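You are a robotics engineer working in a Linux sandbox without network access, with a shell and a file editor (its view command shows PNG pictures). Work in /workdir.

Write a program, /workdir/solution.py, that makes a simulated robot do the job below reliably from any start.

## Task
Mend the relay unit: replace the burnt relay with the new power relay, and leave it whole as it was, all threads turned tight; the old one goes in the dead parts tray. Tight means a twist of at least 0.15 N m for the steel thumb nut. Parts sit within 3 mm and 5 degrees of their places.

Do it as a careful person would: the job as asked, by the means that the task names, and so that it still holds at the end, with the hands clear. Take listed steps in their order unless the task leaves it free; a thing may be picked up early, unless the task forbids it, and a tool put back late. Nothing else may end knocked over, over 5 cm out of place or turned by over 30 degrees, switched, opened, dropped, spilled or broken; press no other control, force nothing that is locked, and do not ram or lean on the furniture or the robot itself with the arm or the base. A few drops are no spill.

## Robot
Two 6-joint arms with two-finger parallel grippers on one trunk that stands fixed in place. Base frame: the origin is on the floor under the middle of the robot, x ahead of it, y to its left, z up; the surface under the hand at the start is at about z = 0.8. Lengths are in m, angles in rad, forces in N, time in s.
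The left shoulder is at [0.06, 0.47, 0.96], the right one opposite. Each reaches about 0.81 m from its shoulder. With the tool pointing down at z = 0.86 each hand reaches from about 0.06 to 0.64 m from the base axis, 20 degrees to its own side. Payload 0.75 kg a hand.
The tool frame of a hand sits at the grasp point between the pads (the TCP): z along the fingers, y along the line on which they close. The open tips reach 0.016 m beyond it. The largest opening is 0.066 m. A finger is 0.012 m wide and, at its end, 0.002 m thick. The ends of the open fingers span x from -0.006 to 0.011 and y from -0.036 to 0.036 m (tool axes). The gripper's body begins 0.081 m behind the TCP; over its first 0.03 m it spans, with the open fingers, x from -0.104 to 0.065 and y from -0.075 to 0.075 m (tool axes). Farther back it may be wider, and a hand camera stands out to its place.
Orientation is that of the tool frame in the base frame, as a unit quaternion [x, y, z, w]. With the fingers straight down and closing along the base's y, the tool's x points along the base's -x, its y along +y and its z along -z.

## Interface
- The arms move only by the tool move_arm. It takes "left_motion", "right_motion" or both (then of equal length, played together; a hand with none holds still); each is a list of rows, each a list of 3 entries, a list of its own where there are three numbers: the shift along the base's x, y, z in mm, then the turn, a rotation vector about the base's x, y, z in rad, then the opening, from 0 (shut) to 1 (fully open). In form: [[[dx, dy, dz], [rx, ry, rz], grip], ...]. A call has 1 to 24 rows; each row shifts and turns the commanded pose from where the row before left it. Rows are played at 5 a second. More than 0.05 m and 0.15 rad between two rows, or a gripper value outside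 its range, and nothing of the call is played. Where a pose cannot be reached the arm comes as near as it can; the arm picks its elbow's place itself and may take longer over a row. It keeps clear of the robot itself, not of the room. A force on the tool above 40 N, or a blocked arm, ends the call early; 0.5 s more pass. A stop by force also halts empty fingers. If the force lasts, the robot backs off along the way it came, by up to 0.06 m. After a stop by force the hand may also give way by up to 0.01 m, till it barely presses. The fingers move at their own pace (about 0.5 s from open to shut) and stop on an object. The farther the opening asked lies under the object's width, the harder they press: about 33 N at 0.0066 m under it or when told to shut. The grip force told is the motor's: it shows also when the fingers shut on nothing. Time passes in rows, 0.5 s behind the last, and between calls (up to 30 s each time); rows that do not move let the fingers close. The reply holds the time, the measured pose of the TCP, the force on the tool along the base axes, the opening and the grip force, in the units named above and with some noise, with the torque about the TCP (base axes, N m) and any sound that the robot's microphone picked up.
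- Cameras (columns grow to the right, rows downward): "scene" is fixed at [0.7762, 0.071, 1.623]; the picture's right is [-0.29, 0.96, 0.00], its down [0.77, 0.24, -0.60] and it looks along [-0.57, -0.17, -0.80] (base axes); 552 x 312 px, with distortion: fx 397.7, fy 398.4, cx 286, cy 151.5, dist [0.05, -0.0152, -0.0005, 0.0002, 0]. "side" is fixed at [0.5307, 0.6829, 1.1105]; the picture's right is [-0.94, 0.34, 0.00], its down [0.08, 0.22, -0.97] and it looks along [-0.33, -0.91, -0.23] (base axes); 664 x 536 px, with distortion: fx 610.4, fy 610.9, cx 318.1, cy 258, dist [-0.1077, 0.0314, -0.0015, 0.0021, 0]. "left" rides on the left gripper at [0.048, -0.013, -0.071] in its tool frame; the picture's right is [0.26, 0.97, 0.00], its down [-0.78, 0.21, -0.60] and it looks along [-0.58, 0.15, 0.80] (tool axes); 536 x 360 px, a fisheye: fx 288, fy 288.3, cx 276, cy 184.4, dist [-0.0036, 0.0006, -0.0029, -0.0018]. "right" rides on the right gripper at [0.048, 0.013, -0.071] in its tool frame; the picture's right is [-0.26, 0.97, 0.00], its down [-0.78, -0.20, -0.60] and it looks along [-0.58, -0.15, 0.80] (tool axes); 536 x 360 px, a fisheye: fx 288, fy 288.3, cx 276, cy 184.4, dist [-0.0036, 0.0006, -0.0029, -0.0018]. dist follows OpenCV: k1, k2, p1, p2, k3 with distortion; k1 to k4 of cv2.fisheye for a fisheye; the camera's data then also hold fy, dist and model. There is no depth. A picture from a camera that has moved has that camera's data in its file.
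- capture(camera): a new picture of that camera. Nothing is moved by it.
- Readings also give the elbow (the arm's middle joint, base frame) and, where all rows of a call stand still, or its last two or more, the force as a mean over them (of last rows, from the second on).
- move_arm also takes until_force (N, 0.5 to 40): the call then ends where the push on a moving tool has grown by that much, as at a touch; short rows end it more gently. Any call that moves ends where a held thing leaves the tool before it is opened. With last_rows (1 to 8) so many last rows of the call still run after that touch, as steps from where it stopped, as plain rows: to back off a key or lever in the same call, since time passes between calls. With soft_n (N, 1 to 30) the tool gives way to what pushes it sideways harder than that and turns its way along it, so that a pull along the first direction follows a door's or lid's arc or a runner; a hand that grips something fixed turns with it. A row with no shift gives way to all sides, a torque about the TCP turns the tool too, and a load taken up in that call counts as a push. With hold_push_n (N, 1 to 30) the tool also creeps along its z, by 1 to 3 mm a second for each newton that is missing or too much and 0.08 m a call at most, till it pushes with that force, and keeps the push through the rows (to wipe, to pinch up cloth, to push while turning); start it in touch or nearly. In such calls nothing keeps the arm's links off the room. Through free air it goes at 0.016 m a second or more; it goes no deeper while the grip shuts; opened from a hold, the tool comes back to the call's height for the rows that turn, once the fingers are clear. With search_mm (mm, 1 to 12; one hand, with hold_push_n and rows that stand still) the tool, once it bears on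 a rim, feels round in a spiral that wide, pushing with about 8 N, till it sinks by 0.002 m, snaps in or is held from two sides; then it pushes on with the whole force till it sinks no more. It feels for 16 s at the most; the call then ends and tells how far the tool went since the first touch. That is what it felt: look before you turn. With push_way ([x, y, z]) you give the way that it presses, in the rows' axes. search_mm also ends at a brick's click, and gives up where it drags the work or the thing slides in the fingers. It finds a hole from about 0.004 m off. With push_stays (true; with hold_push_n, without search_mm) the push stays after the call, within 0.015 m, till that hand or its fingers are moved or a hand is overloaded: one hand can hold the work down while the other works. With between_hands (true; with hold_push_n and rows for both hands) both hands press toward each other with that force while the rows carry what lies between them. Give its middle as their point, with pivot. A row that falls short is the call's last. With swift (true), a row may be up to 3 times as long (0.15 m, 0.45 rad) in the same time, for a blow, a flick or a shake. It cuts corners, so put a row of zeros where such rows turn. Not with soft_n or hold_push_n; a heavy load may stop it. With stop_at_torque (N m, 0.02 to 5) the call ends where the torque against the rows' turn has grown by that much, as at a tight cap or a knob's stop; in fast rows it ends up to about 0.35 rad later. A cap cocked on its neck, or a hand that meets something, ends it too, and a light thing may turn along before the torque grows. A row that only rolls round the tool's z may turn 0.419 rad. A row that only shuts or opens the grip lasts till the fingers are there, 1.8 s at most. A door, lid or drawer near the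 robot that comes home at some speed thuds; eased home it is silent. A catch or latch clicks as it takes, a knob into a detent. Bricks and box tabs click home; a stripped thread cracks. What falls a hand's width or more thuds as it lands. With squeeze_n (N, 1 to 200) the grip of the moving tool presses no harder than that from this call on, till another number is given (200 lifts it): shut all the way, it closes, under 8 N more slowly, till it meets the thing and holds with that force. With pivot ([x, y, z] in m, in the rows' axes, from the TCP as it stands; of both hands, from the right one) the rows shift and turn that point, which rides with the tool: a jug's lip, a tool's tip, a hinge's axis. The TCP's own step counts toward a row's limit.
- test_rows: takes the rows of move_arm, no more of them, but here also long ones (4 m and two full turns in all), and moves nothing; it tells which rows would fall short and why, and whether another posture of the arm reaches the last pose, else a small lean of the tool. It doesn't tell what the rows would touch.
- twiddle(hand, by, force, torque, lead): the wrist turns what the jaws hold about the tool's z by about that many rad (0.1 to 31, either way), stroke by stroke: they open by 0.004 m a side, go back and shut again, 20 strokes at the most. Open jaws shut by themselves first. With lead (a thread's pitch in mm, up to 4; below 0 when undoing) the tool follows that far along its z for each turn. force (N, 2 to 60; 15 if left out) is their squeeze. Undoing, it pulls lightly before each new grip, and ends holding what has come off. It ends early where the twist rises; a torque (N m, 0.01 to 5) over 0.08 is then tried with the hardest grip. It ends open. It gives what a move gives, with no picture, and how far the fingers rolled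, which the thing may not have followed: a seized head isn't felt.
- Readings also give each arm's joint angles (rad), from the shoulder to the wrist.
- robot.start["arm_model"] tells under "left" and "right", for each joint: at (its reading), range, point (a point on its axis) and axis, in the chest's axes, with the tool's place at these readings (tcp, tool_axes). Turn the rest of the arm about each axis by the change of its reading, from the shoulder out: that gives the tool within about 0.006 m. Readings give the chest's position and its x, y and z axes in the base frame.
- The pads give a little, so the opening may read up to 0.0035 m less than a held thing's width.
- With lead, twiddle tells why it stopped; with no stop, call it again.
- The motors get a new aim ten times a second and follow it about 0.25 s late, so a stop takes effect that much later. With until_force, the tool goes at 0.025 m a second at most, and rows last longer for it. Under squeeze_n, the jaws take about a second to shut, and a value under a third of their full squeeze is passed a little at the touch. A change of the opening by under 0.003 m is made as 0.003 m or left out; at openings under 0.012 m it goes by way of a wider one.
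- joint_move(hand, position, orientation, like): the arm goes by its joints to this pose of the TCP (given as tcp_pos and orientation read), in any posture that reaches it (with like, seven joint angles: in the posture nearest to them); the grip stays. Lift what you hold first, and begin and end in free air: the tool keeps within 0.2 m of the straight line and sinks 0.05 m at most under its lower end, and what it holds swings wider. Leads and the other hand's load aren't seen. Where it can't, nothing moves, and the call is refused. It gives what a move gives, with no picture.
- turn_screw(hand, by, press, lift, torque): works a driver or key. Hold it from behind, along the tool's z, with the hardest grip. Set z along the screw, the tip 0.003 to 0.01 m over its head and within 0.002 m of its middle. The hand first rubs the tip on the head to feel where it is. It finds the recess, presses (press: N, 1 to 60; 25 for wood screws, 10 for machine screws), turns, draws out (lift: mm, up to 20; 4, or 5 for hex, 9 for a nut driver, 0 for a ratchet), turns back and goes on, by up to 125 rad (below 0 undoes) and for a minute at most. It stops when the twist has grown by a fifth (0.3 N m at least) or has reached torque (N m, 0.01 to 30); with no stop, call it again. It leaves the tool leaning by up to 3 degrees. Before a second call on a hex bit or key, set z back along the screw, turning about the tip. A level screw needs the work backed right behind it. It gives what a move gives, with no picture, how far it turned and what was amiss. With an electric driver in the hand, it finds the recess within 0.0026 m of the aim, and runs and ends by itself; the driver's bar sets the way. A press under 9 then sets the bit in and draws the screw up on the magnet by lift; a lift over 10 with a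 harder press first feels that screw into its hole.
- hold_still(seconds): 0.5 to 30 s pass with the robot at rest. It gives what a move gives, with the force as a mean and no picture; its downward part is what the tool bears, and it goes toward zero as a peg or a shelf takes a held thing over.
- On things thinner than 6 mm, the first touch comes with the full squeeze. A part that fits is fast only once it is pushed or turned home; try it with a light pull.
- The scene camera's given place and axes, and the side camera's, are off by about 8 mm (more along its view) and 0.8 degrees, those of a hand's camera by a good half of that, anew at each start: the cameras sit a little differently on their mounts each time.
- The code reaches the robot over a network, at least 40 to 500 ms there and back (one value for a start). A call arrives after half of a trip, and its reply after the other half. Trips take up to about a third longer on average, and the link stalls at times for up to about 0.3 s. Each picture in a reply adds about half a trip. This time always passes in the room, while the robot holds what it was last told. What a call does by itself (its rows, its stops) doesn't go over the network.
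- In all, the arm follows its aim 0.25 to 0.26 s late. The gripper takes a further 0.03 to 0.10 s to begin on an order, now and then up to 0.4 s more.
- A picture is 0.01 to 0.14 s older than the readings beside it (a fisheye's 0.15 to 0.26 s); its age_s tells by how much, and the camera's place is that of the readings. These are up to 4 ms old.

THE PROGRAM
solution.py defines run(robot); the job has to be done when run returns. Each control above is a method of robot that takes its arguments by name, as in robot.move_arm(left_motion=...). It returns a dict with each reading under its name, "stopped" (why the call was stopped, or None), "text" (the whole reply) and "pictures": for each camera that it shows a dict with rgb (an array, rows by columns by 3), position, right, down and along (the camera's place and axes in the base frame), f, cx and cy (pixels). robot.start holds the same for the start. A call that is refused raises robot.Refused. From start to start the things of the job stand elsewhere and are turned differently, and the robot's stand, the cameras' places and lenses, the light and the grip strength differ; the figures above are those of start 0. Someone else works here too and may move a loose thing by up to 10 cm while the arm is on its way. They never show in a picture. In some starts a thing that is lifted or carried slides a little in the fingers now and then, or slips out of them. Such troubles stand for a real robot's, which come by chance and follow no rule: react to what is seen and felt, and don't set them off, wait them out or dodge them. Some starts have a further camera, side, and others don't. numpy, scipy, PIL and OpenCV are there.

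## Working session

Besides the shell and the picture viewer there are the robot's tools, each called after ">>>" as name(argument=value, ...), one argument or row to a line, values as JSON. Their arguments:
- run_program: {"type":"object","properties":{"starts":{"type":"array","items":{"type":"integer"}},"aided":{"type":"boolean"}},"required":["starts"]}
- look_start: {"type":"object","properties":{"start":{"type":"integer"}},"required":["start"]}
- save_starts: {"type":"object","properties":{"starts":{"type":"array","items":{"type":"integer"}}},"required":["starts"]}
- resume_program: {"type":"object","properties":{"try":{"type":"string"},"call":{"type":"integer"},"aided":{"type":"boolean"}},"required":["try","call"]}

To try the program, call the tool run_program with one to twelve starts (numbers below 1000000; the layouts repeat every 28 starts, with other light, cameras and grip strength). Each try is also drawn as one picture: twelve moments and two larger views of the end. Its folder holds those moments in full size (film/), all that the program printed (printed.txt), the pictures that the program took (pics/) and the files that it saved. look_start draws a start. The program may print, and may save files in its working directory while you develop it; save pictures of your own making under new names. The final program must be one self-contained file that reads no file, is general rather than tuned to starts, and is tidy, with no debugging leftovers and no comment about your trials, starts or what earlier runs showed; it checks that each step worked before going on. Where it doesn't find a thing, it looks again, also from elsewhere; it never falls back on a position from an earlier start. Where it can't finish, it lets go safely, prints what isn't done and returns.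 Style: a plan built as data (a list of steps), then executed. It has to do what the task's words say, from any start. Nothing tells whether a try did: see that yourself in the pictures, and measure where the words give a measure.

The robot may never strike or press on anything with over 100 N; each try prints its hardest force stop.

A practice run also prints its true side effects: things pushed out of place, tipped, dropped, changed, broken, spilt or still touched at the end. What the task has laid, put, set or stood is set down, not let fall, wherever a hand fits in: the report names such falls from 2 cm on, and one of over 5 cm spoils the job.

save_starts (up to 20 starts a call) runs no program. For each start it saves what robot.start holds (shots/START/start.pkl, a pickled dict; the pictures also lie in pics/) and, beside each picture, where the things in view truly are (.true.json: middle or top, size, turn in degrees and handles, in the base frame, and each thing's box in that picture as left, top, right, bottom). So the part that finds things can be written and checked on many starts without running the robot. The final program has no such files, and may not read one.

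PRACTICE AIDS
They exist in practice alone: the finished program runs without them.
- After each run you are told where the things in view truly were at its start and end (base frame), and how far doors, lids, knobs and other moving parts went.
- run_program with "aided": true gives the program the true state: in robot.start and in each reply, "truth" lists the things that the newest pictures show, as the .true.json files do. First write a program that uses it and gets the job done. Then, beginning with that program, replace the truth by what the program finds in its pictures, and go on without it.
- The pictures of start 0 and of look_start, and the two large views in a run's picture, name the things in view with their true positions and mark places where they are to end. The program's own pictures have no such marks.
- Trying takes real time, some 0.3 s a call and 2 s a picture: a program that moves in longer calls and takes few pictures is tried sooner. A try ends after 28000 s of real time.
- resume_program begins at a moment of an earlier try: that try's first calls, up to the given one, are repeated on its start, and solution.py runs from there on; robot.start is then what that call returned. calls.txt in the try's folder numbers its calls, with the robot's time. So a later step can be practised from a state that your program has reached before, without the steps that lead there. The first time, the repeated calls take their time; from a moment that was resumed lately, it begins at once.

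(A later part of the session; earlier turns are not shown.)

>>> run_program(
  starts=[200,201,202,203,204,205,206,207,208,209,210,211],
  aided=false,
)

```text
start 200: the program ran to its end; ended at 1677 s after 1130 calls; force stops 0; side effects: none; picture: runs/056_start200/film.png
truly, at the start (base frame, m): relay unit middle [0.49, -0.139, 0.849], turned -70.0 degrees; unit cover middle [0.49, -0.139, 0.864], turned -70.0 degrees; power relay middle [0.461, -0.309, 0.822], turned 107.0 degrees; steel thumb nut middle [0.478, -0.069, 0.892], turned -70.0 degrees; steel thumb nut middle [0.525, -0.201, 0.892], turned -70.0 degrees; dead parts tray top [0.524, 0.102, 0.804], turned -115.0 degrees; relay holder middle [0.476, -0.334, 0.814], turned -73.0 degrees; dead parts tray middle [0.524, 0.102, 0.812], turned -115.0 degrees; tin signal modulator middle [0.678, -0.243, 0.813], turned -98.0 degrees; 20-pin memory chip marked 006 middle [0.654, -0.15, 0.805], turned -102.0 degrees; red wire middle [0.681, -0.267, 0.803]; 20-pin memory chip marked 005 middle [0.664, -0.151, 0.805], turned -112.0 degrees; orange wire middle [0.689, -0.266, 0.805]; blue wire middle [0.69, -0.281, 0.804]; 16-pin memory chip middle [0.678, -0.154, 0.805], turned -98.0 degrees; edge connector adapter middle [0.65, -0.099, 0.804], turned -95.0 degrees
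truly, at the end (base frame, m): relay unit middle [0.484, -0.141, 0.849], turned -69.0 degrees; unit cover middle [0.483, -0.142, 0.864], turned -69.0 degrees; power relay middle [0.458, -0.151, 0.855], turned -69.0 degrees; power relay middle [0.474, -0.196, 0.855], turned -69.0 degrees; steel thumb nut middle [0.47, -0.072, 0.892], turned -67.0 degrees; steel thumb nut middle [0.52, -0.203, 0.892], turned -65.0 degrees; burnt relay middle [0.521, 0.106, 0.816], turned -127.0 degrees; dead parts tray top [0.524, 0.102, 0.804], turned -115.0 degrees; relay holder middle [0.476, -0.334, 0.814], turned -73.0 degrees; cell contact slider middle [0.65, -0.509, 0.839], slid to 0.0 (shut 0.0, open 0.007); spare memory chip middle [0.624, 0.482, 0.806], turned -90.0 degrees; cell tester load key middle [0.668, -0.559, 0.828], slid to -0.0 (shut 0.0, open 0.002); aa battery middle [0.66, -0.627, 0.807], turned 0.0 degrees; cell tester middle [0.68, -0.535, 0.821], turned -90.0 degrees; chip tray middle [0.65, 0.51, 0.805], turned -90.0 degrees
truly, parts that move: cell contact slider slides from 0 (shut) to 7 (open) mm: 0 at the start, 0 to 0 on the way, 0 at the end; sprung cell contact slides from 0 (shut) to 4 (open) mm: -0 at the start, -0 to -0 on the way, -0 at the end; cell tester load key slides from 0 (shut) to 2 (open) mm: -0 at the start, -0 to -0 on the way, -0 at the end; chip tester power switch slides from 0 (shut) to 12 (open) mm: 0 at the start, 0 to 0 on the way, 0 at the end; chip tester test key slides from 0 (shut) to 2 (open) mm: -0 at the start, -0 to -0 on the way, -0 at the end; test socket lid turns from 0 (shut) to 105 (open) degrees: -0 at the start, -0 to -0 on the way, -0 at the end
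The relay unit is mended.

start 201: the program ran to its end; ended at 1850 s after 1125 calls; force stops 0; side effects: none; picture: runs/056_start201/film.png
truly, at the start (base frame, m): relay unit middle [0.288, -0.027, 0.849], turned -91.0 degrees; unit cover middle [0.288, -0.027, 0.864], turned -91.0 degrees; power relay middle [0.415, -0.142, 0.818], turned 48.0 degrees; steel thumb nut middle [0.301, 0.043, 0.892], turned -91.0 degrees; steel thumb nut middle [0.299, -0.097, 0.892], turned -91.0 degrees; dead parts tray top [0.375, 0.235, 0.804], turned -46.0 degrees; dead parts tray middle [0.375, 0.235, 0.812], turned -46.0 degrees; relay holder middle [0.4, -0.194, 0.814], turned -96.0 degrees; edge connector adapter middle [0.55, 0.102, 0.804], turned -95.0 degrees; jumper board middle [0.567, 0.167, 0.811], turned -73.0 degrees; tin signal modulator middle [0.578, -0.043, 0.813], turned -98.0 degrees; red wire middle [0.581, -0.067, 0.803]; 20-pin memory chip marked 006 middle [0.554, 0.051, 0.805], turned -102.0 degrees; blue wire middle [0.59, -0.081, 0.804]; orange wire middle [0.589, -0.066, 0.805]; cell contact slider middle [0.55, -0.309, 0.839], slid to 0.0 (shut 0.0, open 0.007)
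truly, at the end (base frame, m): relay unit middle [0.283, -0.031, 0.849], turned -91.0 degrees; unit cover middle [0.283, -0.031, 0.864], turned -91.0 degrees; power relay middle [0.255, -0.031, 0.855], turned -91.0 degrees; steel thumb nut middle [0.296, 0.039, 0.892], turned -80.0 degrees; steel thumb nut middle [0.295, -0.101, 0.892], turned -75.0 degrees; burnt relay middle [0.37, 0.237, 0.816], turned -129.0 degrees; dead parts tray top [0.375, 0.235, 0.804], turned -46.0 degrees; aa battery middle [0.56, -0.483, 0.807], turned 0.0 degrees; test socket lid middle [0.613, 0.556, 0.853], turned to -0.0 degrees (shut 0.0, open 105.0); solder reel middle [0.545, -0.685, 0.812], turned -82.0 degrees; aa battery middle [0.56, -0.455, 0.807], turned 0.0 degrees; chip tester middle [0.595, 0.52, 0.828], turned -90.0 degrees; aa battery middle [0.56, -0.427, 0.807], turned 0.0 degrees; chip tray middle [0.55, 0.71, 0.805], turned -90.0 degrees; brass tip cleaner middle [0.547, -0.755, 0.81], turned -90.0 degrees; cell tester load key middle [0.568, -0.359, 0.828], slid to -0.0 (shut 0.0, open 0.002)
truly, parts that move: cell contact slider slides from 0 (shut) to 7 (open) mm: 0 at the start, 0 to 0 on the way, 0 at the end; cell tester load key slides from 0 (shut) to 2 (open) mm: -0 at the start, -0 to -0 on the way, -0 at the end; test socket lid turns from 0 (shut) to 105 (open) degrees: -0 at the start, -0 to -0 on the way, -0 at the end; chip tester power switch slides from 0 (shut) to 12 (open) mm: 0 at the start, 0 to 0 on the way, 0 at the end; chip tester test key slides from 0 (shut) to 2 (open) mm: -0 at the start, -0 to -0 on the way, -0 at the end; sprung cell contact slides from 0 (shut) to 4 (open) mm: -0 at the start, -0 to -0 on the way, -0 at the end
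Could not put the cover on: the right hand did not get to its place.
The relay unit is mended.

start 202: the program ran to its end; ended at 1988 s after 1159 calls; force stops 0; side effects: none; picture: runs/056_start202/film.png
truly, at the start (base frame, m): relay unit middle [0.456, -0.169, 0.849], turned -75.0 degrees; unit cover middle [0.456, -0.169, 0.864], turned -75.0 degrees; power relay middle [0.555, -0.331, 0.822], turned -124.0 degrees; steel thumb nut middle [0.45, -0.098, 0.892], turned -75.0 degrees; steel thumb nut middle [0.485, -0.234, 0.892], turned -75.0 degrees; dead parts tray top [0.521, 0.106, 0.804], turned -120.0 degrees; dead parts tray middle [0.521, 0.106, 0.812], turned -120.0 degrees; jumper board middle [0.667, -0.033, 0.811], turned -73.0 degrees; edge connector adapter middle [0.65, -0.099, 0.804], turned -95.0 degrees; 20-pin memory chip marked 006 middle [0.654, -0.15, 0.805], turned -102.0 degrees; 20-pin memory chip marked 005 middle [0.664, -0.151, 0.805], turned -112.0 degrees; clear relay middle [0.698, -0.108, 0.812], turned -83.0 degrees; 16-pin memory chip middle [0.678, -0.154, 0.805], turned -98.0 degrees; printer port bracket middle [0.727, -0.022, 0.813], turned -82.0 degrees; relay holder middle [0.542, -0.363, 0.814], turned -92.0 degrees; chip tester power switch middle [0.667, 0.294, 0.845], slid to 0.0 (shut 0.0, open 0.012)
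truly, at the end (base frame, m): relay unit middle [0.451, -0.172, 0.849], turned -74.0 degrees; unit cover middle [0.452, -0.172, 0.864], turned -74.0 degrees; power relay middle [0.411, -0.133, 0.855], turned -74.0 degrees; power relay middle [0.424, -0.18, 0.855], turned -74.0 degrees; steel thumb nut middle [0.444, -0.102, 0.892], turned -65.0 degrees; steel thumb nut middle [0.482, -0.236, 0.892], turned -71.0 degrees; burnt relay middle [0.52, 0.109, 0.816], turned -129.0 degrees; dead parts tray top [0.521, 0.106, 0.804], turned -120.0 degrees; relay holder middle [0.542, -0.363, 0.814], turned -92.0 degrees; cell contact slider middle [0.65, -0.509, 0.839], slid to 0.0 (shut 0.0, open 0.007); spare memory chip middle [0.624, 0.482, 0.806], turned -90.0 degrees; chip tray middle [0.65, 0.51, 0.805], turned -90.0 degrees; aa battery middle [0.66, -0.627, 0.807], turned 0.0 degrees; spare memory chip middle [0.65, 0.482, 0.806], turned -98.0 degrees; cell tester middle [0.68, -0.535, 0.821], turned -90.0 degrees; aa battery middle [0.66, -0.655, 0.807], turned 0.0 degrees
truly, parts that move: chip tester power switch slides from 0 (shut) to 12 (open) mm: 0 at the start, 0 to 0 on the way, 0 at the end; cell contact slider slides from 0 (shut) to 7 (open) mm: 0 at the start, 0 to 0 on the way, 0 at the end; cell tester load key slides from 0 (shut) to 2 (open) mm: -0 at the start, -0 to -0 on the way, -0 at the end; chip tester test key slides from 0 (shut) to 2 (open) mm: -0 at the start, -0 to -0 on the way, -0 at the end; sprung cell contact slides from 0 (shut) to 4 (open) mm: -0 at the start, -0 to -0 on the way, -0 at the end
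Could not stand the new relay up: the new relay slipped out of the right hand.
The relay unit is mended.

start 203: the program ran to its end; ended at 1555 s after 1055 calls; force stops 0; side effects: none; picture: runs/056_start203/film.png
truly, at the start (base frame, m): relay unit middle [0.349, -0.062, 0.849], turned -48.0 degrees; unit cover middle [0.349, -0.062, 0.864], turned -48.0 degrees; power relay middle [0.38, -0.201, 0.822], turned -100.0 degrees; steel thumb nut middle [0.311, -0.001, 0.892], turned -48.0 degrees; steel thumb nut middle [0.404, -0.106, 0.892], turned -48.0 degrees; dead parts tray top [0.414, 0.18, 0.804], turned -94.0 degrees; relay holder middle [0.41, -0.247, 0.814], turned -108.0 degrees; dead parts tray middle [0.414, 0.18, 0.812], turned -94.0 degrees; tin signal modulator middle [0.578, -0.143, 0.813], turned -98.0 degrees; red wire middle [0.581, -0.167, 0.803]; orange wire middle [0.589, -0.166, 0.805]; blue wire middle [0.59, -0.181, 0.804]; black wire middle [0.602, -0.184, 0.808]; black wire middle [0.6, -0.172, 0.807]; jumper board middle [0.567, 0.067, 0.811], turned -73.0 degrees; 20-pin memory chip marked 006 middle [0.554, -0.05, 0.805], turned -102.0 degrees
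truly, at the end (base frame, m): relay unit middle [0.344, -0.066, 0.849], turned -48.0 degrees; unit cover middle [0.344, -0.066, 0.864], turned -48.0 degrees; power relay middle [0.292, -0.049, 0.855], turned -48.0 degrees; power relay middle [0.323, -0.085, 0.855], turned -48.0 degrees; steel thumb nut middle [0.307, -0.006, 0.892], turned -41.0 degrees; steel thumb nut middle [0.4, -0.11, 0.892], turned -29.0 degrees; burnt relay middle [0.41, 0.184, 0.816], turned -129.0 degrees; dead parts tray top [0.414, 0.18, 0.804], turned -94.0 degrees; spare memory chip middle [0.524, 0.582, 0.806], turned -90.0 degrees; spare memory chip middle [0.55, 0.582, 0.806], turned -98.0 degrees; chip tester test key middle [0.568, 0.462, 0.84], slid to -0.0 (shut 0.0, open 0.002); chip tray middle [0.55, 0.61, 0.805], turned -90.0 degrees; spare memory chip middle [0.576, 0.582, 0.806], turned -82.0 degrees; chip tester power switch middle [0.567, 0.394, 0.845], slid to 0.0 (shut 0.0, open 0.012); test socket lid middle [0.613, 0.456, 0.853], turned to -0.0 degrees (shut 0.0, open 105.0); cell tester middle [0.58, -0.435, 0.821], turned -90.0 degrees
truly, parts that move: cell contact slider slides from 0 (shut) to 7 (open) mm: 0 at the start, 0 to 0 on the way, 0 at the end; cell tester load key slides from 0 (shut) to 2 (open) mm: -0 at the start, -0 to -0 on the way, -0 at the end; chip tester test key slides from 0 (shut) to 2 (open) mm: -0 at the start, -0 to -0 on the way, -0 at the end; chip tester power switch slides from 0 (shut) to 12 (open) mm: 0 at the start, 0 to 0 on the way, 0 at the end; test socket lid turns from 0 (shut) to 105 (open) degrees: -0 at the start, -0 to -0 on the way, -0 at the end; sprung cell contact slides from 0 (shut) to 4 (open) mm: -0 at the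 start, -0 to -0 on the way, -0 at the end
Could not stand the new relay up: the right fingers missed the new relay.
The relay unit is mended.

start 204: the program ran to its end; ended at 2003 s after 1185 calls; force stops 0; side effects: none; picture: runs/056_start204/film.png
truly, at the start (base frame, m): relay unit middle [0.412, -0.09, 0.849], turned -106.0 degrees; unit cover middle [0.412, -0.09, 0.864], turned -106.0 degrees; power relay middle [0.386, -0.263, 0.822], turned 139.0 degrees; steel thumb nut middle [0.442, -0.026, 0.892], turned -106.0 degrees; steel thumb nut middle [0.404, -0.161, 0.892], turned -106.0 degrees; dead parts tray top [0.353, 0.137, 0.804], turned -86.0 degrees; dead parts tray middle [0.353, 0.137, 0.812], turned -86.0 degrees; jumper board middle [0.567, 0.067, 0.811], turned -73.0 degrees; relay holder middle [0.415, -0.279, 0.814], turned -117.0 degrees; edge connector adapter middle [0.55, 0.001, 0.804], turned -95.0 degrees; 20-pin memory chip marked 006 middle [0.554, -0.05, 0.805], turned -102.0 degrees; 20-pin memory chip marked 005 middle [0.564, -0.051, 0.805], turned -112.0 degrees; clear relay middle [0.598, -0.008, 0.812], turned -83.0 degrees; printer port bracket middle [0.627, 0.078, 0.813], turned -82.0 degrees; 16-pin memory chip middle [0.578, -0.054, 0.805], turned -98.0 degrees; cell contact slider middle [0.55, -0.409, 0.839], slid to 0.0 (shut 0.0, open 0.007)
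truly, at the end (base frame, m): relay unit middle [0.403, -0.095, 0.849], turned -101.0 degrees; unit cover middle [0.403, -0.095, 0.864], turned -101.0 degrees; power relay middle [0.385, -0.043, 0.855], turned -101.0 degrees; power relay middle [0.375, -0.09, 0.856], turned -102.0 degrees; steel thumb nut middle [0.429, -0.029, 0.892], turned -85.0 degrees; steel thumb nut middle [0.401, -0.166, 0.892], turned -108.0 degrees; burnt relay middle [0.349, 0.139, 0.816], turned -141.0 degrees; dead parts tray top [0.353, 0.137, 0.804], turned -86.0 degrees; chip tester test key middle [0.568, 0.462, 0.84], slid to -0.0 (shut 0.0, open 0.002); cell contact slider middle [0.55, -0.409, 0.839], slid to 0.0 (shut 0.0, open 0.007); aa battery middle [0.56, -0.555, 0.807], turned 0.0 degrees; aa battery middle [0.56, -0.527, 0.807], turned 0.0 degrees; chip tray middle [0.55, 0.61, 0.805], turned -90.0 degrees; aa battery middle [0.56, -0.583, 0.807], turned 0.0 degrees; cell tester load key middle [0.568, -0.459, 0.828], slid to -0.0 (shut 0.0, open 0.002); sprung cell contact middle [0.558, -0.409, 0.836], slid to -0.0 (shut 0.0, open 0.004)
truly, parts that move: cell contact slider slides from 0 (shut) to 7 (open) mm: 0 at the start, 0 to 0 on the way, 0 at the end; chip tester test key slides from 0 (shut) to 2 (open) mm: -0 at the start, -0 to -0 on the way, -0 at the end; cell tester load key slides from 0 (shut) to 2 (open) mm: -0 at the start, -0 to -0 on the way, -0 at the end; sprung cell contact slides from 0 (shut) to 4 (open) mm: -0 at the start, -0 to -0 on the way, -0 at the end; chip tester power switch slides from 0 (shut) to 12 (open) mm: 0 at the start, 0 to 0 on the way, 0 at the end; test socket lid turns from 0 (shut) to 105 (open) degrees: -0 at the start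, -0 to -0 on the way, -0 at the end
Could not plug in the new relay: the new relay is not home.
The relay unit is mended.

start 205: the program ran to its end; ended at 1421 s after 1061 calls; force stops 0; side effects: none; picture: runs/056_start205/film.png
truly, at the start (base frame, m): relay unit middle [0.338, -0.196, 0.849], turned -81.0 degrees; unit cover middle [0.338, -0.196, 0.864], turned -81.0 degrees; power relay middle [0.373, -0.364, 0.833], turned -106.0 degrees; steel thumb nut middle [0.339, -0.125, 0.892], turned -81.0 degrees; steel thumb nut middle [0.361, -0.263, 0.892], turned -81.0 degrees; dead parts tray top [0.388, 0.028, 0.804], turned 169.0 degrees; dead parts tray middle [0.388, 0.028, 0.812], turned 169.0 degrees; relay holder middle [0.371, -0.363, 0.814], turned -106.0 degrees; jumper board middle [0.567, -0.033, 0.811], turned -73.0 degrees; edge connector adapter middle [0.55, -0.098, 0.804], turned -95.0 degrees; cell contact slider middle [0.55, -0.509, 0.839], slid to 0.0 (shut 0.0, open 0.007); 20-pin memory chip marked 006 middle [0.554, -0.149, 0.805], turned -102.0 degrees; 20-pin memory chip marked 005 middle [0.564, -0.15, 0.805], turned -112.0 degrees; clear relay middle [0.598, -0.108, 0.812], turned -83.0 degrees; 16-pin memory chip middle [0.578, -0.154, 0.805], turned -98.0 degrees; cell tester load key middle [0.568, -0.559, 0.828], slid to -0.0 (shut 0.0, open 0.002)
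truly, at the end (base frame, m): relay unit middle [0.336, -0.197, 0.849], turned -80.0 degrees; unit cover middle [0.336, -0.197, 0.864], turned -80.0 degrees; power relay middle [0.308, -0.202, 0.855], turned -80.0 degrees; power relay middle [0.316, -0.249, 0.855], turned -80.0 degrees; steel thumb nut middle [0.336, -0.126, 0.892], turned -118.0 degrees; steel thumb nut middle [0.359, -0.264, 0.892], turned -74.0 degrees; burnt relay middle [0.386, 0.027, 0.816], turned -143.0 degrees; dead parts tray top [0.388, 0.028, 0.804], turned 169.0 degrees; relay holder middle [0.371, -0.363, 0.814], turned -107.0 degrees; spare memory chip middle [0.524, 0.482, 0.806], turned -90.0 degrees; cell contact slider middle [0.55, -0.509, 0.839], slid to 0.0 (shut 0.0, open 0.007); chip tray middle [0.55, 0.51, 0.805], turned -90.0 degrees; spare memory chip middle [0.55, 0.482, 0.806], turned -98.0 degrees; spare memory chip middle [0.576, 0.482, 0.806], turned -82.0 degrees; aa battery middle [0.56, -0.627, 0.807], turned 0.0 degrees; cell tester middle [0.58, -0.535, 0.821], turned -90.0 degrees
truly, parts that move: cell contact slider slides from 0 (shut) to 7 (open) mm: 0 at the start, 0 to 0 on the way, 0 at the end; cell tester load key slides from 0 (shut) to 2 (open) mm: -0 at the start, -0 to -0 on the way, -0 at the end; chip tester test key slides from 0 (shut) to 2 (open) mm: -0 at the start, -0 to -0 on the way, -0 at the end; chip tester power switch slides from 0 (shut) to 12 (open) mm: 0 at the start, 0 to 0 on the way, 0 at the end; sprung cell contact slides from 0 (shut) to 4 (open) mm: -0 at the start, -0 to -0 on the way, -0 at the end
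Could not put the cover on: the cover slipped out of the right hand.
The relay unit is mended.

start 206: the program ran to its end; ended at 1970 s after 1145 calls; force stops 0; side effects: none; picture: runs/056_start206/film.png
truly, at the start (base frame, m): relay unit middle [0.435, -0.028, 0.849], turned -70.0 degrees; unit cover middle [0.435, -0.028, 0.864], turned -70.0 degrees; power relay middle [0.396, -0.226, 0.814], turned 178.0 degrees; steel thumb nut middle [0.422, 0.042, 0.892], turned -70.0 degrees; steel thumb nut middle [0.471, -0.09, 0.892], turned -70.0 degrees; dead parts tray top [0.416, 0.193, 0.804], turned -94.0 degrees; dead parts tray middle [0.416, 0.193, 0.812], turned -94.0 degrees; relay holder middle [0.468, -0.243, 0.814], turned -76.0 degrees; jumper board middle [0.617, 0.067, 0.811], turned -73.0 degrees; edge connector adapter middle [0.6, 0.001, 0.804], turned -95.0 degrees; 20-pin memory chip marked 006 middle [0.604, -0.05, 0.805], turned -102.0 degrees; tin signal modulator middle [0.628, -0.143, 0.813], turned -98.0 degrees; 20-pin memory chip marked 005 middle [0.614, -0.051, 0.805], turned -112.0 degrees; clear relay middle [0.648, -0.008, 0.812], turned -83.0 degrees; red wire middle [0.631, -0.167, 0.803]; 16-pin memory chip middle [0.628, -0.054, 0.805], turned -98.0 degrees
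truly, at the end (base frame, m): relay unit middle [0.428, -0.035, 0.849], turned -69.0 degrees; unit cover middle [0.428, -0.035, 0.864], turned -69.0 degrees; power relay middle [0.401, -0.046, 0.855], turned -69.0 degrees; steel thumb nut middle [0.414, 0.034, 0.892], turned -60.0 degrees; steel thumb nut middle [0.464, -0.096, 0.892], turned -56.0 degrees; burnt relay middle [0.415, 0.195, 0.816], turned -129.0 degrees; dead parts tray top [0.416, 0.193, 0.804], turned -94.0 degrees; spare memory chip middle [0.574, 0.582, 0.806], turned -90.0 degrees; chip tester test key middle [0.618, 0.462, 0.84], slid to -0.0 (shut 0.0, open 0.002); chip tray middle [0.6, 0.61, 0.805], turned -90.0 degrees; cell contact slider middle [0.6, -0.409, 0.839], slid to 0.0 (shut 0.0, open 0.007); aa battery middle [0.61, -0.555, 0.807], turned 0.0 degrees; aa battery middle [0.61, -0.527, 0.807], turned 0.0 degrees; aa battery middle [0.61, -0.583, 0.807], turned 0.0 degrees; chip tester power switch middle [0.617, 0.394, 0.845], slid to 0.0 (shut 0.0, open 0.012); test socket lid middle [0.663, 0.456, 0.853], turned to -0.0 degrees (shut 0.0, open 105.0)
truly, parts that move: cell contact slider slides from 0 (shut) to 7 (open) mm: 0 at the start, 0 to 0 on the way, 0 at the end; chip tester test key slides from 0 (shut) to 2 (open) mm: -0 at the start, -0 to -0 on the way, -0 at the end; chip tester power switch slides from 0 (shut) to 12 (open) mm: 0 at the start, 0 to 0 on the way, 0 at the end; test socket lid turns from 0 (shut) to 105 (open) degrees: -0 at the start, -0 to -0 on the way, -0 at the end; cell tester load key slides from 0 (shut) to 2 (open) mm: -0 at the start, -0 to -0 on the way, -0 at the end; sprung cell contact slides from 0 (shut) to 4 (open) mm: -0 at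 the start, -0 to -0 on the way, -0 at the end
Could not plug in the new relay: the new relay is not home.
The relay unit is mended.

start 207: the program ran to its end; ended at 1565 s after 1184 calls; force stops 0; side effects: none; picture: runs/056_start207/film.png
truly, at the start (base frame, m): relay unit middle [0.395, -0.003, 0.849], turned -89.0 degrees; unit cover middle [0.395, -0.003, 0.864], turned -89.0 degrees; power relay middle [0.459, -0.193, 0.819], turned 75.0 degrees; steel thumb nut middle [0.405, 0.068, 0.892], turned -89.0 degrees; steel thumb nut middle [0.408, -0.072, 0.892], turned -89.0 degrees; dead parts tray top [0.428, 0.238, 0.804], turned 39.0 degrees; dead parts tray middle [0.428, 0.238, 0.812], turned 39.0 degrees; relay holder middle [0.508, -0.156, 0.814], turned -90.0 degrees; jumper board middle [0.617, 0.167, 0.811], turned -73.0 degrees; edge connector adapter middle [0.6, 0.101, 0.804], turned -95.0 degrees; 20-pin memory chip marked 006 middle [0.604, 0.05, 0.805], turned -102.0 degrees; tin signal modulator middle [0.628, -0.043, 0.813], turned -98.0 degrees; 20-pin memory chip marked 005 middle [0.614, 0.049, 0.805], turned -112.0 degrees; red wire middle [0.631, -0.067, 0.803]; clear relay middle [0.648, 0.092, 0.812], turned -83.0 degrees; orange wire middle [0.639, -0.066, 0.805]
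truly, at the end (base frame, m): relay unit middle [0.388, -0.009, 0.849], turned -89.0 degrees; unit cover middle [0.388, -0.009, 0.864], turned -89.0 degrees; power relay middle [0.36, -0.01, 0.855], turned -89.0 degrees; steel thumb nut middle [0.398, 0.061, 0.892], turned -90.0 degrees; steel thumb nut middle [0.401, -0.079, 0.892], turned -135.0 degrees; burnt relay middle [0.426, 0.24, 0.816], turned -124.0 degrees; dead parts tray top [0.428, 0.238, 0.804], turned 39.0 degrees; aa battery middle [0.61, -0.483, 0.807], turned 0.0 degrees; solder reel middle [0.595, -0.685, 0.812], turned -82.0 degrees; aa battery middle [0.61, -0.455, 0.807], turned 0.0 degrees; test socket lid middle [0.663, 0.556, 0.853], turned to -0.0 degrees (shut 0.0, open 105.0); aa battery middle [0.61, -0.427, 0.807], turned 0.0 degrees; chip tester middle [0.645, 0.52, 0.828], turned -90.0 degrees; dead parts tray middle [0.428, 0.238, 0.812], turned 39.0 degrees; chip tray middle [0.6, 0.71, 0.805], turned -90.0 degrees; cell tester load key middle [0.618, -0.359, 0.828], slid to -0.0 (shut 0.0, open 0.002)
truly, parts that move: cell tester load key slides from 0 (shut) to 2 (open) mm: -0 at the start, -0 to -0 on the way, -0 at the end; chip tester power switch slides from 0 (shut) to 12 (open) mm: 0 at the start, 0 to 0 on the way, 0 at the end; test socket lid turns from 0 (shut) to 105 (open) degrees: -0 at the start, -0 to -0 on the way, -0 at the end; cell contact slider slides from 0 (shut) to 7 (open) mm: 0 at the start, 0 to 0 on the way, 0 at the end; chip tester test key slides from 0 (shut) to 2 (open) mm: -0 at the start, -0 to -0 on the way, -0 at the end; sprung cell contact slides from 0 (shut) to 4 (open) mm: -0 at the start, -0 to -0 on the way, -0 at the end
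Could not put the right nut on: the thumb nut slipped out of the right hand.
Could not put the right nut on: the thumb nut slipped out of the right hand.
The relay unit is mended.

start 208: the program ran to its end; ended at 1494 s after 1062 calls; force stops 0; side effects: none; picture: runs/056_start208/film.png
truly, at the start (base frame, m): relay unit middle [0.369, -0.062, 0.849], turned -105.0 degrees; unit cover middle [0.369, -0.062, 0.864], turned -105.0 degrees; power relay middle [0.44, -0.277, 0.817], turned 72.0 degrees; steel thumb nut middle [0.399, 0.002, 0.892], turned -105.0 degrees; steel thumb nut middle [0.363, -0.133, 0.892], turned -105.0 degrees; dead parts tray top [0.482, 0.159, 0.804], turned -99.0 degrees; relay holder middle [0.495, -0.295, 0.814], turned -98.0 degrees; dead parts tray middle [0.482, 0.159, 0.812], turned -99.0 degrees; 20-pin memory chip marked 006 middle [0.604, -0.1, 0.805], turned -102.0 degrees; 20-pin memory chip marked 005 middle [0.614, -0.101, 0.805], turned -112.0 degrees; edge connector adapter middle [0.6, -0.049, 0.804], turned -95.0 degrees; tin signal modulator middle [0.628, -0.193, 0.813], turned -98.0 degrees; 16-pin memory chip middle [0.628, -0.104, 0.805], turned -98.0 degrees; red wire middle [0.631, -0.217, 0.803]; orange wire middle [0.639, -0.216, 0.805]; blue wire middle [0.64, -0.231, 0.804]
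truly, at the end (base frame, m): relay unit middle [0.365, -0.064, 0.849], turned -103.0 degrees; unit cover middle [0.365, -0.064, 0.864], turned -103.0 degrees; power relay middle [0.338, -0.058, 0.855], turned -103.0 degrees; steel thumb nut middle [0.392, 0.002, 0.892], turned -94.0 degrees; steel thumb nut middle [0.361, -0.135, 0.892], turned -90.0 degrees; burnt relay middle [0.48, 0.161, 0.816], turned -127.0 degrees; dead parts tray top [0.482, 0.159, 0.804], turned -99.0 degrees; cell contact slider middle [0.6, -0.459, 0.839], slid to 0.0 (shut 0.0, open 0.007); cell tester load key middle [0.618, -0.509, 0.828], slid to -0.0 (shut 0.0, open 0.002); chip tray middle [0.6, 0.56, 0.805], turned -90.0 degrees; aa battery middle [0.61, -0.577, 0.807], turned 0.0 degrees; aa battery middle [0.61, -0.605, 0.807], turned 0.0 degrees; aa battery middle [0.61, -0.633, 0.807], turned 0.0 degrees; relay holder middle [0.495, -0.295, 0.814], turned -98.0 degrees; cell tester middle [0.63, -0.485, 0.821], turned -90.0 degrees; test socket lid middle [0.663, 0.406, 0.853], turned to -0.0 degrees (shut 0.0, open 105.0)
truly, parts that move: cell contact slider slides from 0 (shut) to 7 (open) mm: 0 at the start, 0 to 0 on the way, 0 at the end; cell tester load key slides from 0 (shut) to 2 (open) mm: -0 at the start, -0 to -0 on the way, -0 at the end; test socket lid turns from 0 (shut) to 105 (open) degrees: -0 at the start, -0 to -0 on the way, -0 at the end; chip tester power switch slides from 0 (shut) to 12 (open) mm: 0 at the start, 0 to 0 on the way, 0 at the end; chip tester test key slides from 0 (shut) to 2 (open) mm: -0 at the start, -0 to -0 on the way, -0 at the end
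The relay unit is mended.

start 209: the program ran to its end; ended at 439 s after 238 calls; force stops 0; side effects: none; picture: runs/056_start209/film.png
truly, at the start (base frame, m): relay unit middle [0.368, -0.097, 0.849], turned -79.0 degrees; unit cover middle [0.368, -0.097, 0.864], turned -79.0 degrees; power relay middle [0.423, -0.264, 0.822], turned -18.0 degrees; steel thumb nut middle [0.366, -0.026, 0.892], turned -79.0 degrees; steel thumb nut middle [0.393, -0.163, 0.892], turned -79.0 degrees; dead parts tray top [0.434, 0.14, 0.804], turned -79.0 degrees; dead parts tray middle [0.434, 0.14, 0.812], turned -79.0 degrees; relay holder middle [0.391, -0.29, 0.814], turned -122.0 degrees; jumper board middle [0.567, 0.017, 0.811], turned -73.0 degrees; edge connector adapter middle [0.55, -0.049, 0.804], turned -95.0 degrees; 20-pin memory chip marked 006 middle [0.554, -0.1, 0.805], turned -102.0 degrees; 20-pin memory chip marked 005 middle [0.564, -0.101, 0.805], turned -112.0 degrees; clear relay middle [0.598, -0.058, 0.812], turned -83.0 degrees; 16-pin memory chip middle [0.578, -0.104, 0.805], turned -98.0 degrees; printer port bracket middle [0.627, 0.028, 0.813], turned -82.0 degrees; slot cover middle [0.597, -0.128, 0.805], turned -59.0 degrees
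truly, at the end (base frame, m): relay unit middle [0.368, -0.097, 0.849], turned -79.0 degrees; unit cover middle [0.368, -0.097, 0.864], turned -79.0 degrees; power relay middle [0.426, -0.264, 0.822], turned -16.0 degrees; steel thumb nut middle [0.366, -0.026, 0.892], turned -79.0 degrees; steel thumb nut middle [0.393, -0.163, 0.892], turned -79.0 degrees; dead parts tray top [0.434, 0.14, 0.804], turned -79.0 degrees; cell contact slider middle [0.55, -0.459, 0.839], slid to 0.0 (shut 0.0, open 0.007); spare memory chip middle [0.524, 0.532, 0.806], turned -90.0 degrees; sprung cell contact middle [0.558, -0.459, 0.836], slid to -0.0 (shut 0.0, open 0.004); cell tester load key middle [0.568, -0.509, 0.828], slid to -0.0 (shut 0.0, open 0.002); aa battery middle [0.56, -0.577, 0.807], turned 0.0 degrees; spare memory chip middle [0.55, 0.532, 0.806], turned -98.0 degrees; aa battery middle [0.56, -0.605, 0.807], turned 0.0 degrees; relay holder middle [0.395, -0.291, 0.814], turned -120.0 degrees; chip tray middle [0.55, 0.56, 0.805], turned -90.0 degrees; aa battery middle [0.56, -0.633, 0.807], turned 0.0 degrees
truly, parts that move: cell contact slider slides from 0 (shut) to 7 (open) mm: 0 at the start, 0 to 0 on the way, 0 at the end; sprung cell contact slides from 0 (shut) to 4 (open) mm: -0 at the start, -0 to -0 on the way, -0 at the end; cell tester load key slides from 0 (shut) to 2 (open) mm: -0 at the start, -0 to -0 on the way, -0 at the end; chip tester power switch slides from 0 (shut) to 12 (open) mm: 0 at the start, 0 to 0 on the way, 0 at the end; test socket lid turns from 0 (shut) to 105 (open) degrees: -0 at the start, -0 to -0 on the way, -0 at the end; chip tester test key slides from 0 (shut) to 2 (open) mm: -0 at the start, -0 to -0 on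 the way, -0 at the end
Could not stand the new relay up: something is in the way of the right fingers.
Could not stand the new relay up: something is in the way of the right fingers.
Could not stand the new relay up: something is in the way of the right fingers.
Could not stand the new relay up: something is in the way of the right fingers.
Could not stand the new relay up: something is in the way of the right fingers.
Could not stand the new relay up: something is in the way of the right fingers.
Not done: stand the new relay up; choose places for the parts; take off the left nut; take off the right nut; take off the cover; find the burnt relay; pull out the burnt relay; lay the burnt relay in the tray; plug in the new relay; put the cover on; put the right nut on; tighten the right nut; put the left nut on; tighten the left nut; take the hands away

start 210: the program ran to its end; ended at 1449 s after 1006 calls; force stops 0; side effects: none; picture: runs/056_start210/film.png
truly, at the start (base frame, m): relay unit middle [0.394, -0.08, 0.849], turned -69.0 degrees; unit cover middle [0.394, -0.08, 0.864], turned -69.0 degrees; power relay middle [0.371, -0.285, 0.833], turned -95.0 degrees; steel thumb nut middle [0.38, -0.01, 0.892], turned -69.0 degrees; steel thumb nut middle [0.43, -0.141, 0.892], turned -69.0 degrees; dead parts tray top [0.376, 0.145, 0.804], turned -127.0 degrees; dead parts tray middle [0.376, 0.145, 0.812], turned -127.0 degrees; relay holder middle [0.369, -0.285, 0.814], turned -95.0 degrees; jumper board middle [0.567, 0.067, 0.811], turned -73.0 degrees; edge connector adapter middle [0.55, 0.001, 0.804], turned -95.0 degrees; 20-pin memory chip marked 006 middle [0.554, -0.05, 0.805], turned -102.0 degrees; clear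 relay middle [0.598, -0.008, 0.812], turned -83.0 degrees; printer port bracket middle [0.627, 0.078, 0.813], turned -82.0 degrees; slot cover middle [0.597, -0.078, 0.805], turned -59.0 degrees; tin signal modulator middle [0.578, -0.143, 0.813], turned -98.0 degrees; nylon plug middle [0.618, -0.055, 0.808], turned -66.0 degrees
truly, at the end (base frame, m): relay unit middle [0.382, -0.088, 0.849], turned -66.0 degrees; unit cover middle [0.382, -0.087, 0.864], turned -66.0 degrees; power relay middle [0.356, -0.099, 0.855], turned -66.0 degrees; steel thumb nut middle [0.364, -0.019, 0.892], turned -50.0 degrees; steel thumb nut middle [0.422, -0.146, 0.892], turned -62.0 degrees; burnt relay middle [0.369, 0.149, 0.816], turned -137.0 degrees; dead parts tray top [0.376, 0.145, 0.804], turned -127.0 degrees; spare memory chip middle [0.524, 0.582, 0.806], turned -90.0 degrees; spare memory chip middle [0.55, 0.582, 0.806], turned -98.0 degrees; chip tester test key middle [0.568, 0.462, 0.84], slid to -0.0 (shut 0.0, open 0.002); chip tray middle [0.55, 0.61, 0.805], turned -90.0 degrees; aa battery middle [0.56, -0.583, 0.807], turned 0.0 degrees; relay holder middle [0.368, -0.285, 0.814], turned -95.0 degrees; spare memory chip middle [0.576, 0.582, 0.806], turned -82.0 degrees; chip tester power switch middle [0.567, 0.394, 0.845], slid to 0.0 (shut 0.0, open 0.012); test socket lid middle [0.613, 0.456, 0.853], turned to -0.0 degrees (shut 0.0, open 105.0)
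truly, parts that move: cell contact slider slides from 0 (shut) to 7 (open) mm: 0 at the start, 0 to 0 on the way, 0 at the end; cell tester load key slides from 0 (shut) to 2 (open) mm: -0 at the start, -0 to -0 on the way, -0 at the end; chip tester test key slides from 0 (shut) to 2 (open) mm: -0 at the start, -0 to -0 on the way, -0 at the end; chip tester power switch slides from 0 (shut) to 12 (open) mm: 0 at the start, 0 to 0 on the way, 0 at the end; test socket lid turns from 0 (shut) to 105 (open) degrees: -0 at the start, -0 to -0 on the way, -0 at the end; sprung cell contact slides from 0 (shut) to 4 (open) mm: -0 at the start, -0 to -0 on the way, -0 at the end
Could not plug in the new relay: the new relay is not home.
The relay unit is mended.

start 211: the program ran to its end; ended at 1346 s after 1015 calls; force stops 0; side effects: none; picture: runs/056_start211/film.png
truly, at the start (base frame, m): relay unit middle [0.322, -0.112, 0.849], turned -100.0 degrees; unit cover middle [0.322, -0.112, 0.864], turned -100.0 degrees; power relay middle [0.36, -0.317, 0.833], turned -83.0 degrees; steel thumb nut middle [0.346, -0.046, 0.892], turned -100.0 degrees; steel thumb nut middle [0.321, -0.183, 0.892], turned -100.0 degrees; dead parts tray top [0.37, 0.102, 0.804], turned -103.0 degrees; dead parts tray middle [0.37, 0.102, 0.812], turned -103.0 degrees; relay holder middle [0.358, -0.317, 0.814], turned -83.0 degrees; jumper board middle [0.567, -0.033, 0.811], turned -73.0 degrees; edge connector adapter middle [0.55, -0.098, 0.804], turned -95.0 degrees; 20-pin memory chip marked 006 middle [0.554, -0.149, 0.805], turned -102.0 degrees; tin signal modulator middle [0.578, -0.243, 0.813], turned -98.0 degrees; 20-pin memory chip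 marked 005 middle [0.564, -0.15, 0.805], turned -112.0 degrees; clear relay middle [0.598, -0.108, 0.812], turned -83.0 degrees; printer port bracket middle [0.627, -0.022, 0.813], turned -82.0 degrees; red wire middle [0.581, -0.267, 0.803]
truly, at the end (base frame, m): relay unit middle [0.31, -0.119, 0.849], turned -96.0 degrees; unit cover middle [0.31, -0.119, 0.864], turned -96.0 degrees; power relay middle [0.283, -0.116, 0.855], turned -96.0 degrees; steel thumb nut middle [0.33, -0.05, 0.892], turned -92.0 degrees; steel thumb nut middle [0.315, -0.189, 0.892], turned -84.0 degrees; burnt relay middle [0.365, 0.103, 0.816], turned -141.0 degrees; dead parts tray top [0.37, 0.102, 0.804], turned -103.0 degrees; spare memory chip middle [0.524, 0.482, 0.806], turned -90.0 degrees; cell contact slider middle [0.55, -0.509, 0.839], slid to 0.0 (shut 0.0, open 0.007); relay holder middle [0.357, -0.318, 0.814], turned -83.0 degrees; chip tray middle [0.55, 0.51, 0.805], turned -90.0 degrees; spare memory chip middle [0.55, 0.482, 0.806], turned -98.0 degrees; aa battery middle [0.56, -0.627, 0.807], turned 0.0 degrees; spare memory chip middle [0.576, 0.482, 0.806], turned -82.0 degrees; cell tester middle [0.58, -0.535, 0.821], turned -90.0 degrees; aa battery middle [0.56, -0.655, 0.807], turned 0.0 degrees
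truly, parts that move: chip tester test key slides from 0 (shut) to 2 (open) mm: -0 at the start, -0 to -0 on the way, -0 at the end; test socket lid turns from 0 (shut) to 105 (open) degrees: -0 at the start, -0 to -0 on the way, -0 at the end; chip tester power switch slides from 0 (shut) to 12 (open) mm: 0 at the start, 0 to 0 on the way, 0 at the end; cell contact slider slides from 0 (shut) to 7 (open) mm: 0 at the start, 0 to 0 on the way, 0 at the end; cell tester load key slides from 0 (shut) to 2 (open) mm: -0 at the start, -0 to -0 on the way, -0 at the end; sprung cell contact slides from 0 (shut) to 4 (open) mm: -0 at the start, -0 to -0 on the way, -0 at the end
Could not plug in the new relay: the new relay is not home.
The relay unit is mended.
```

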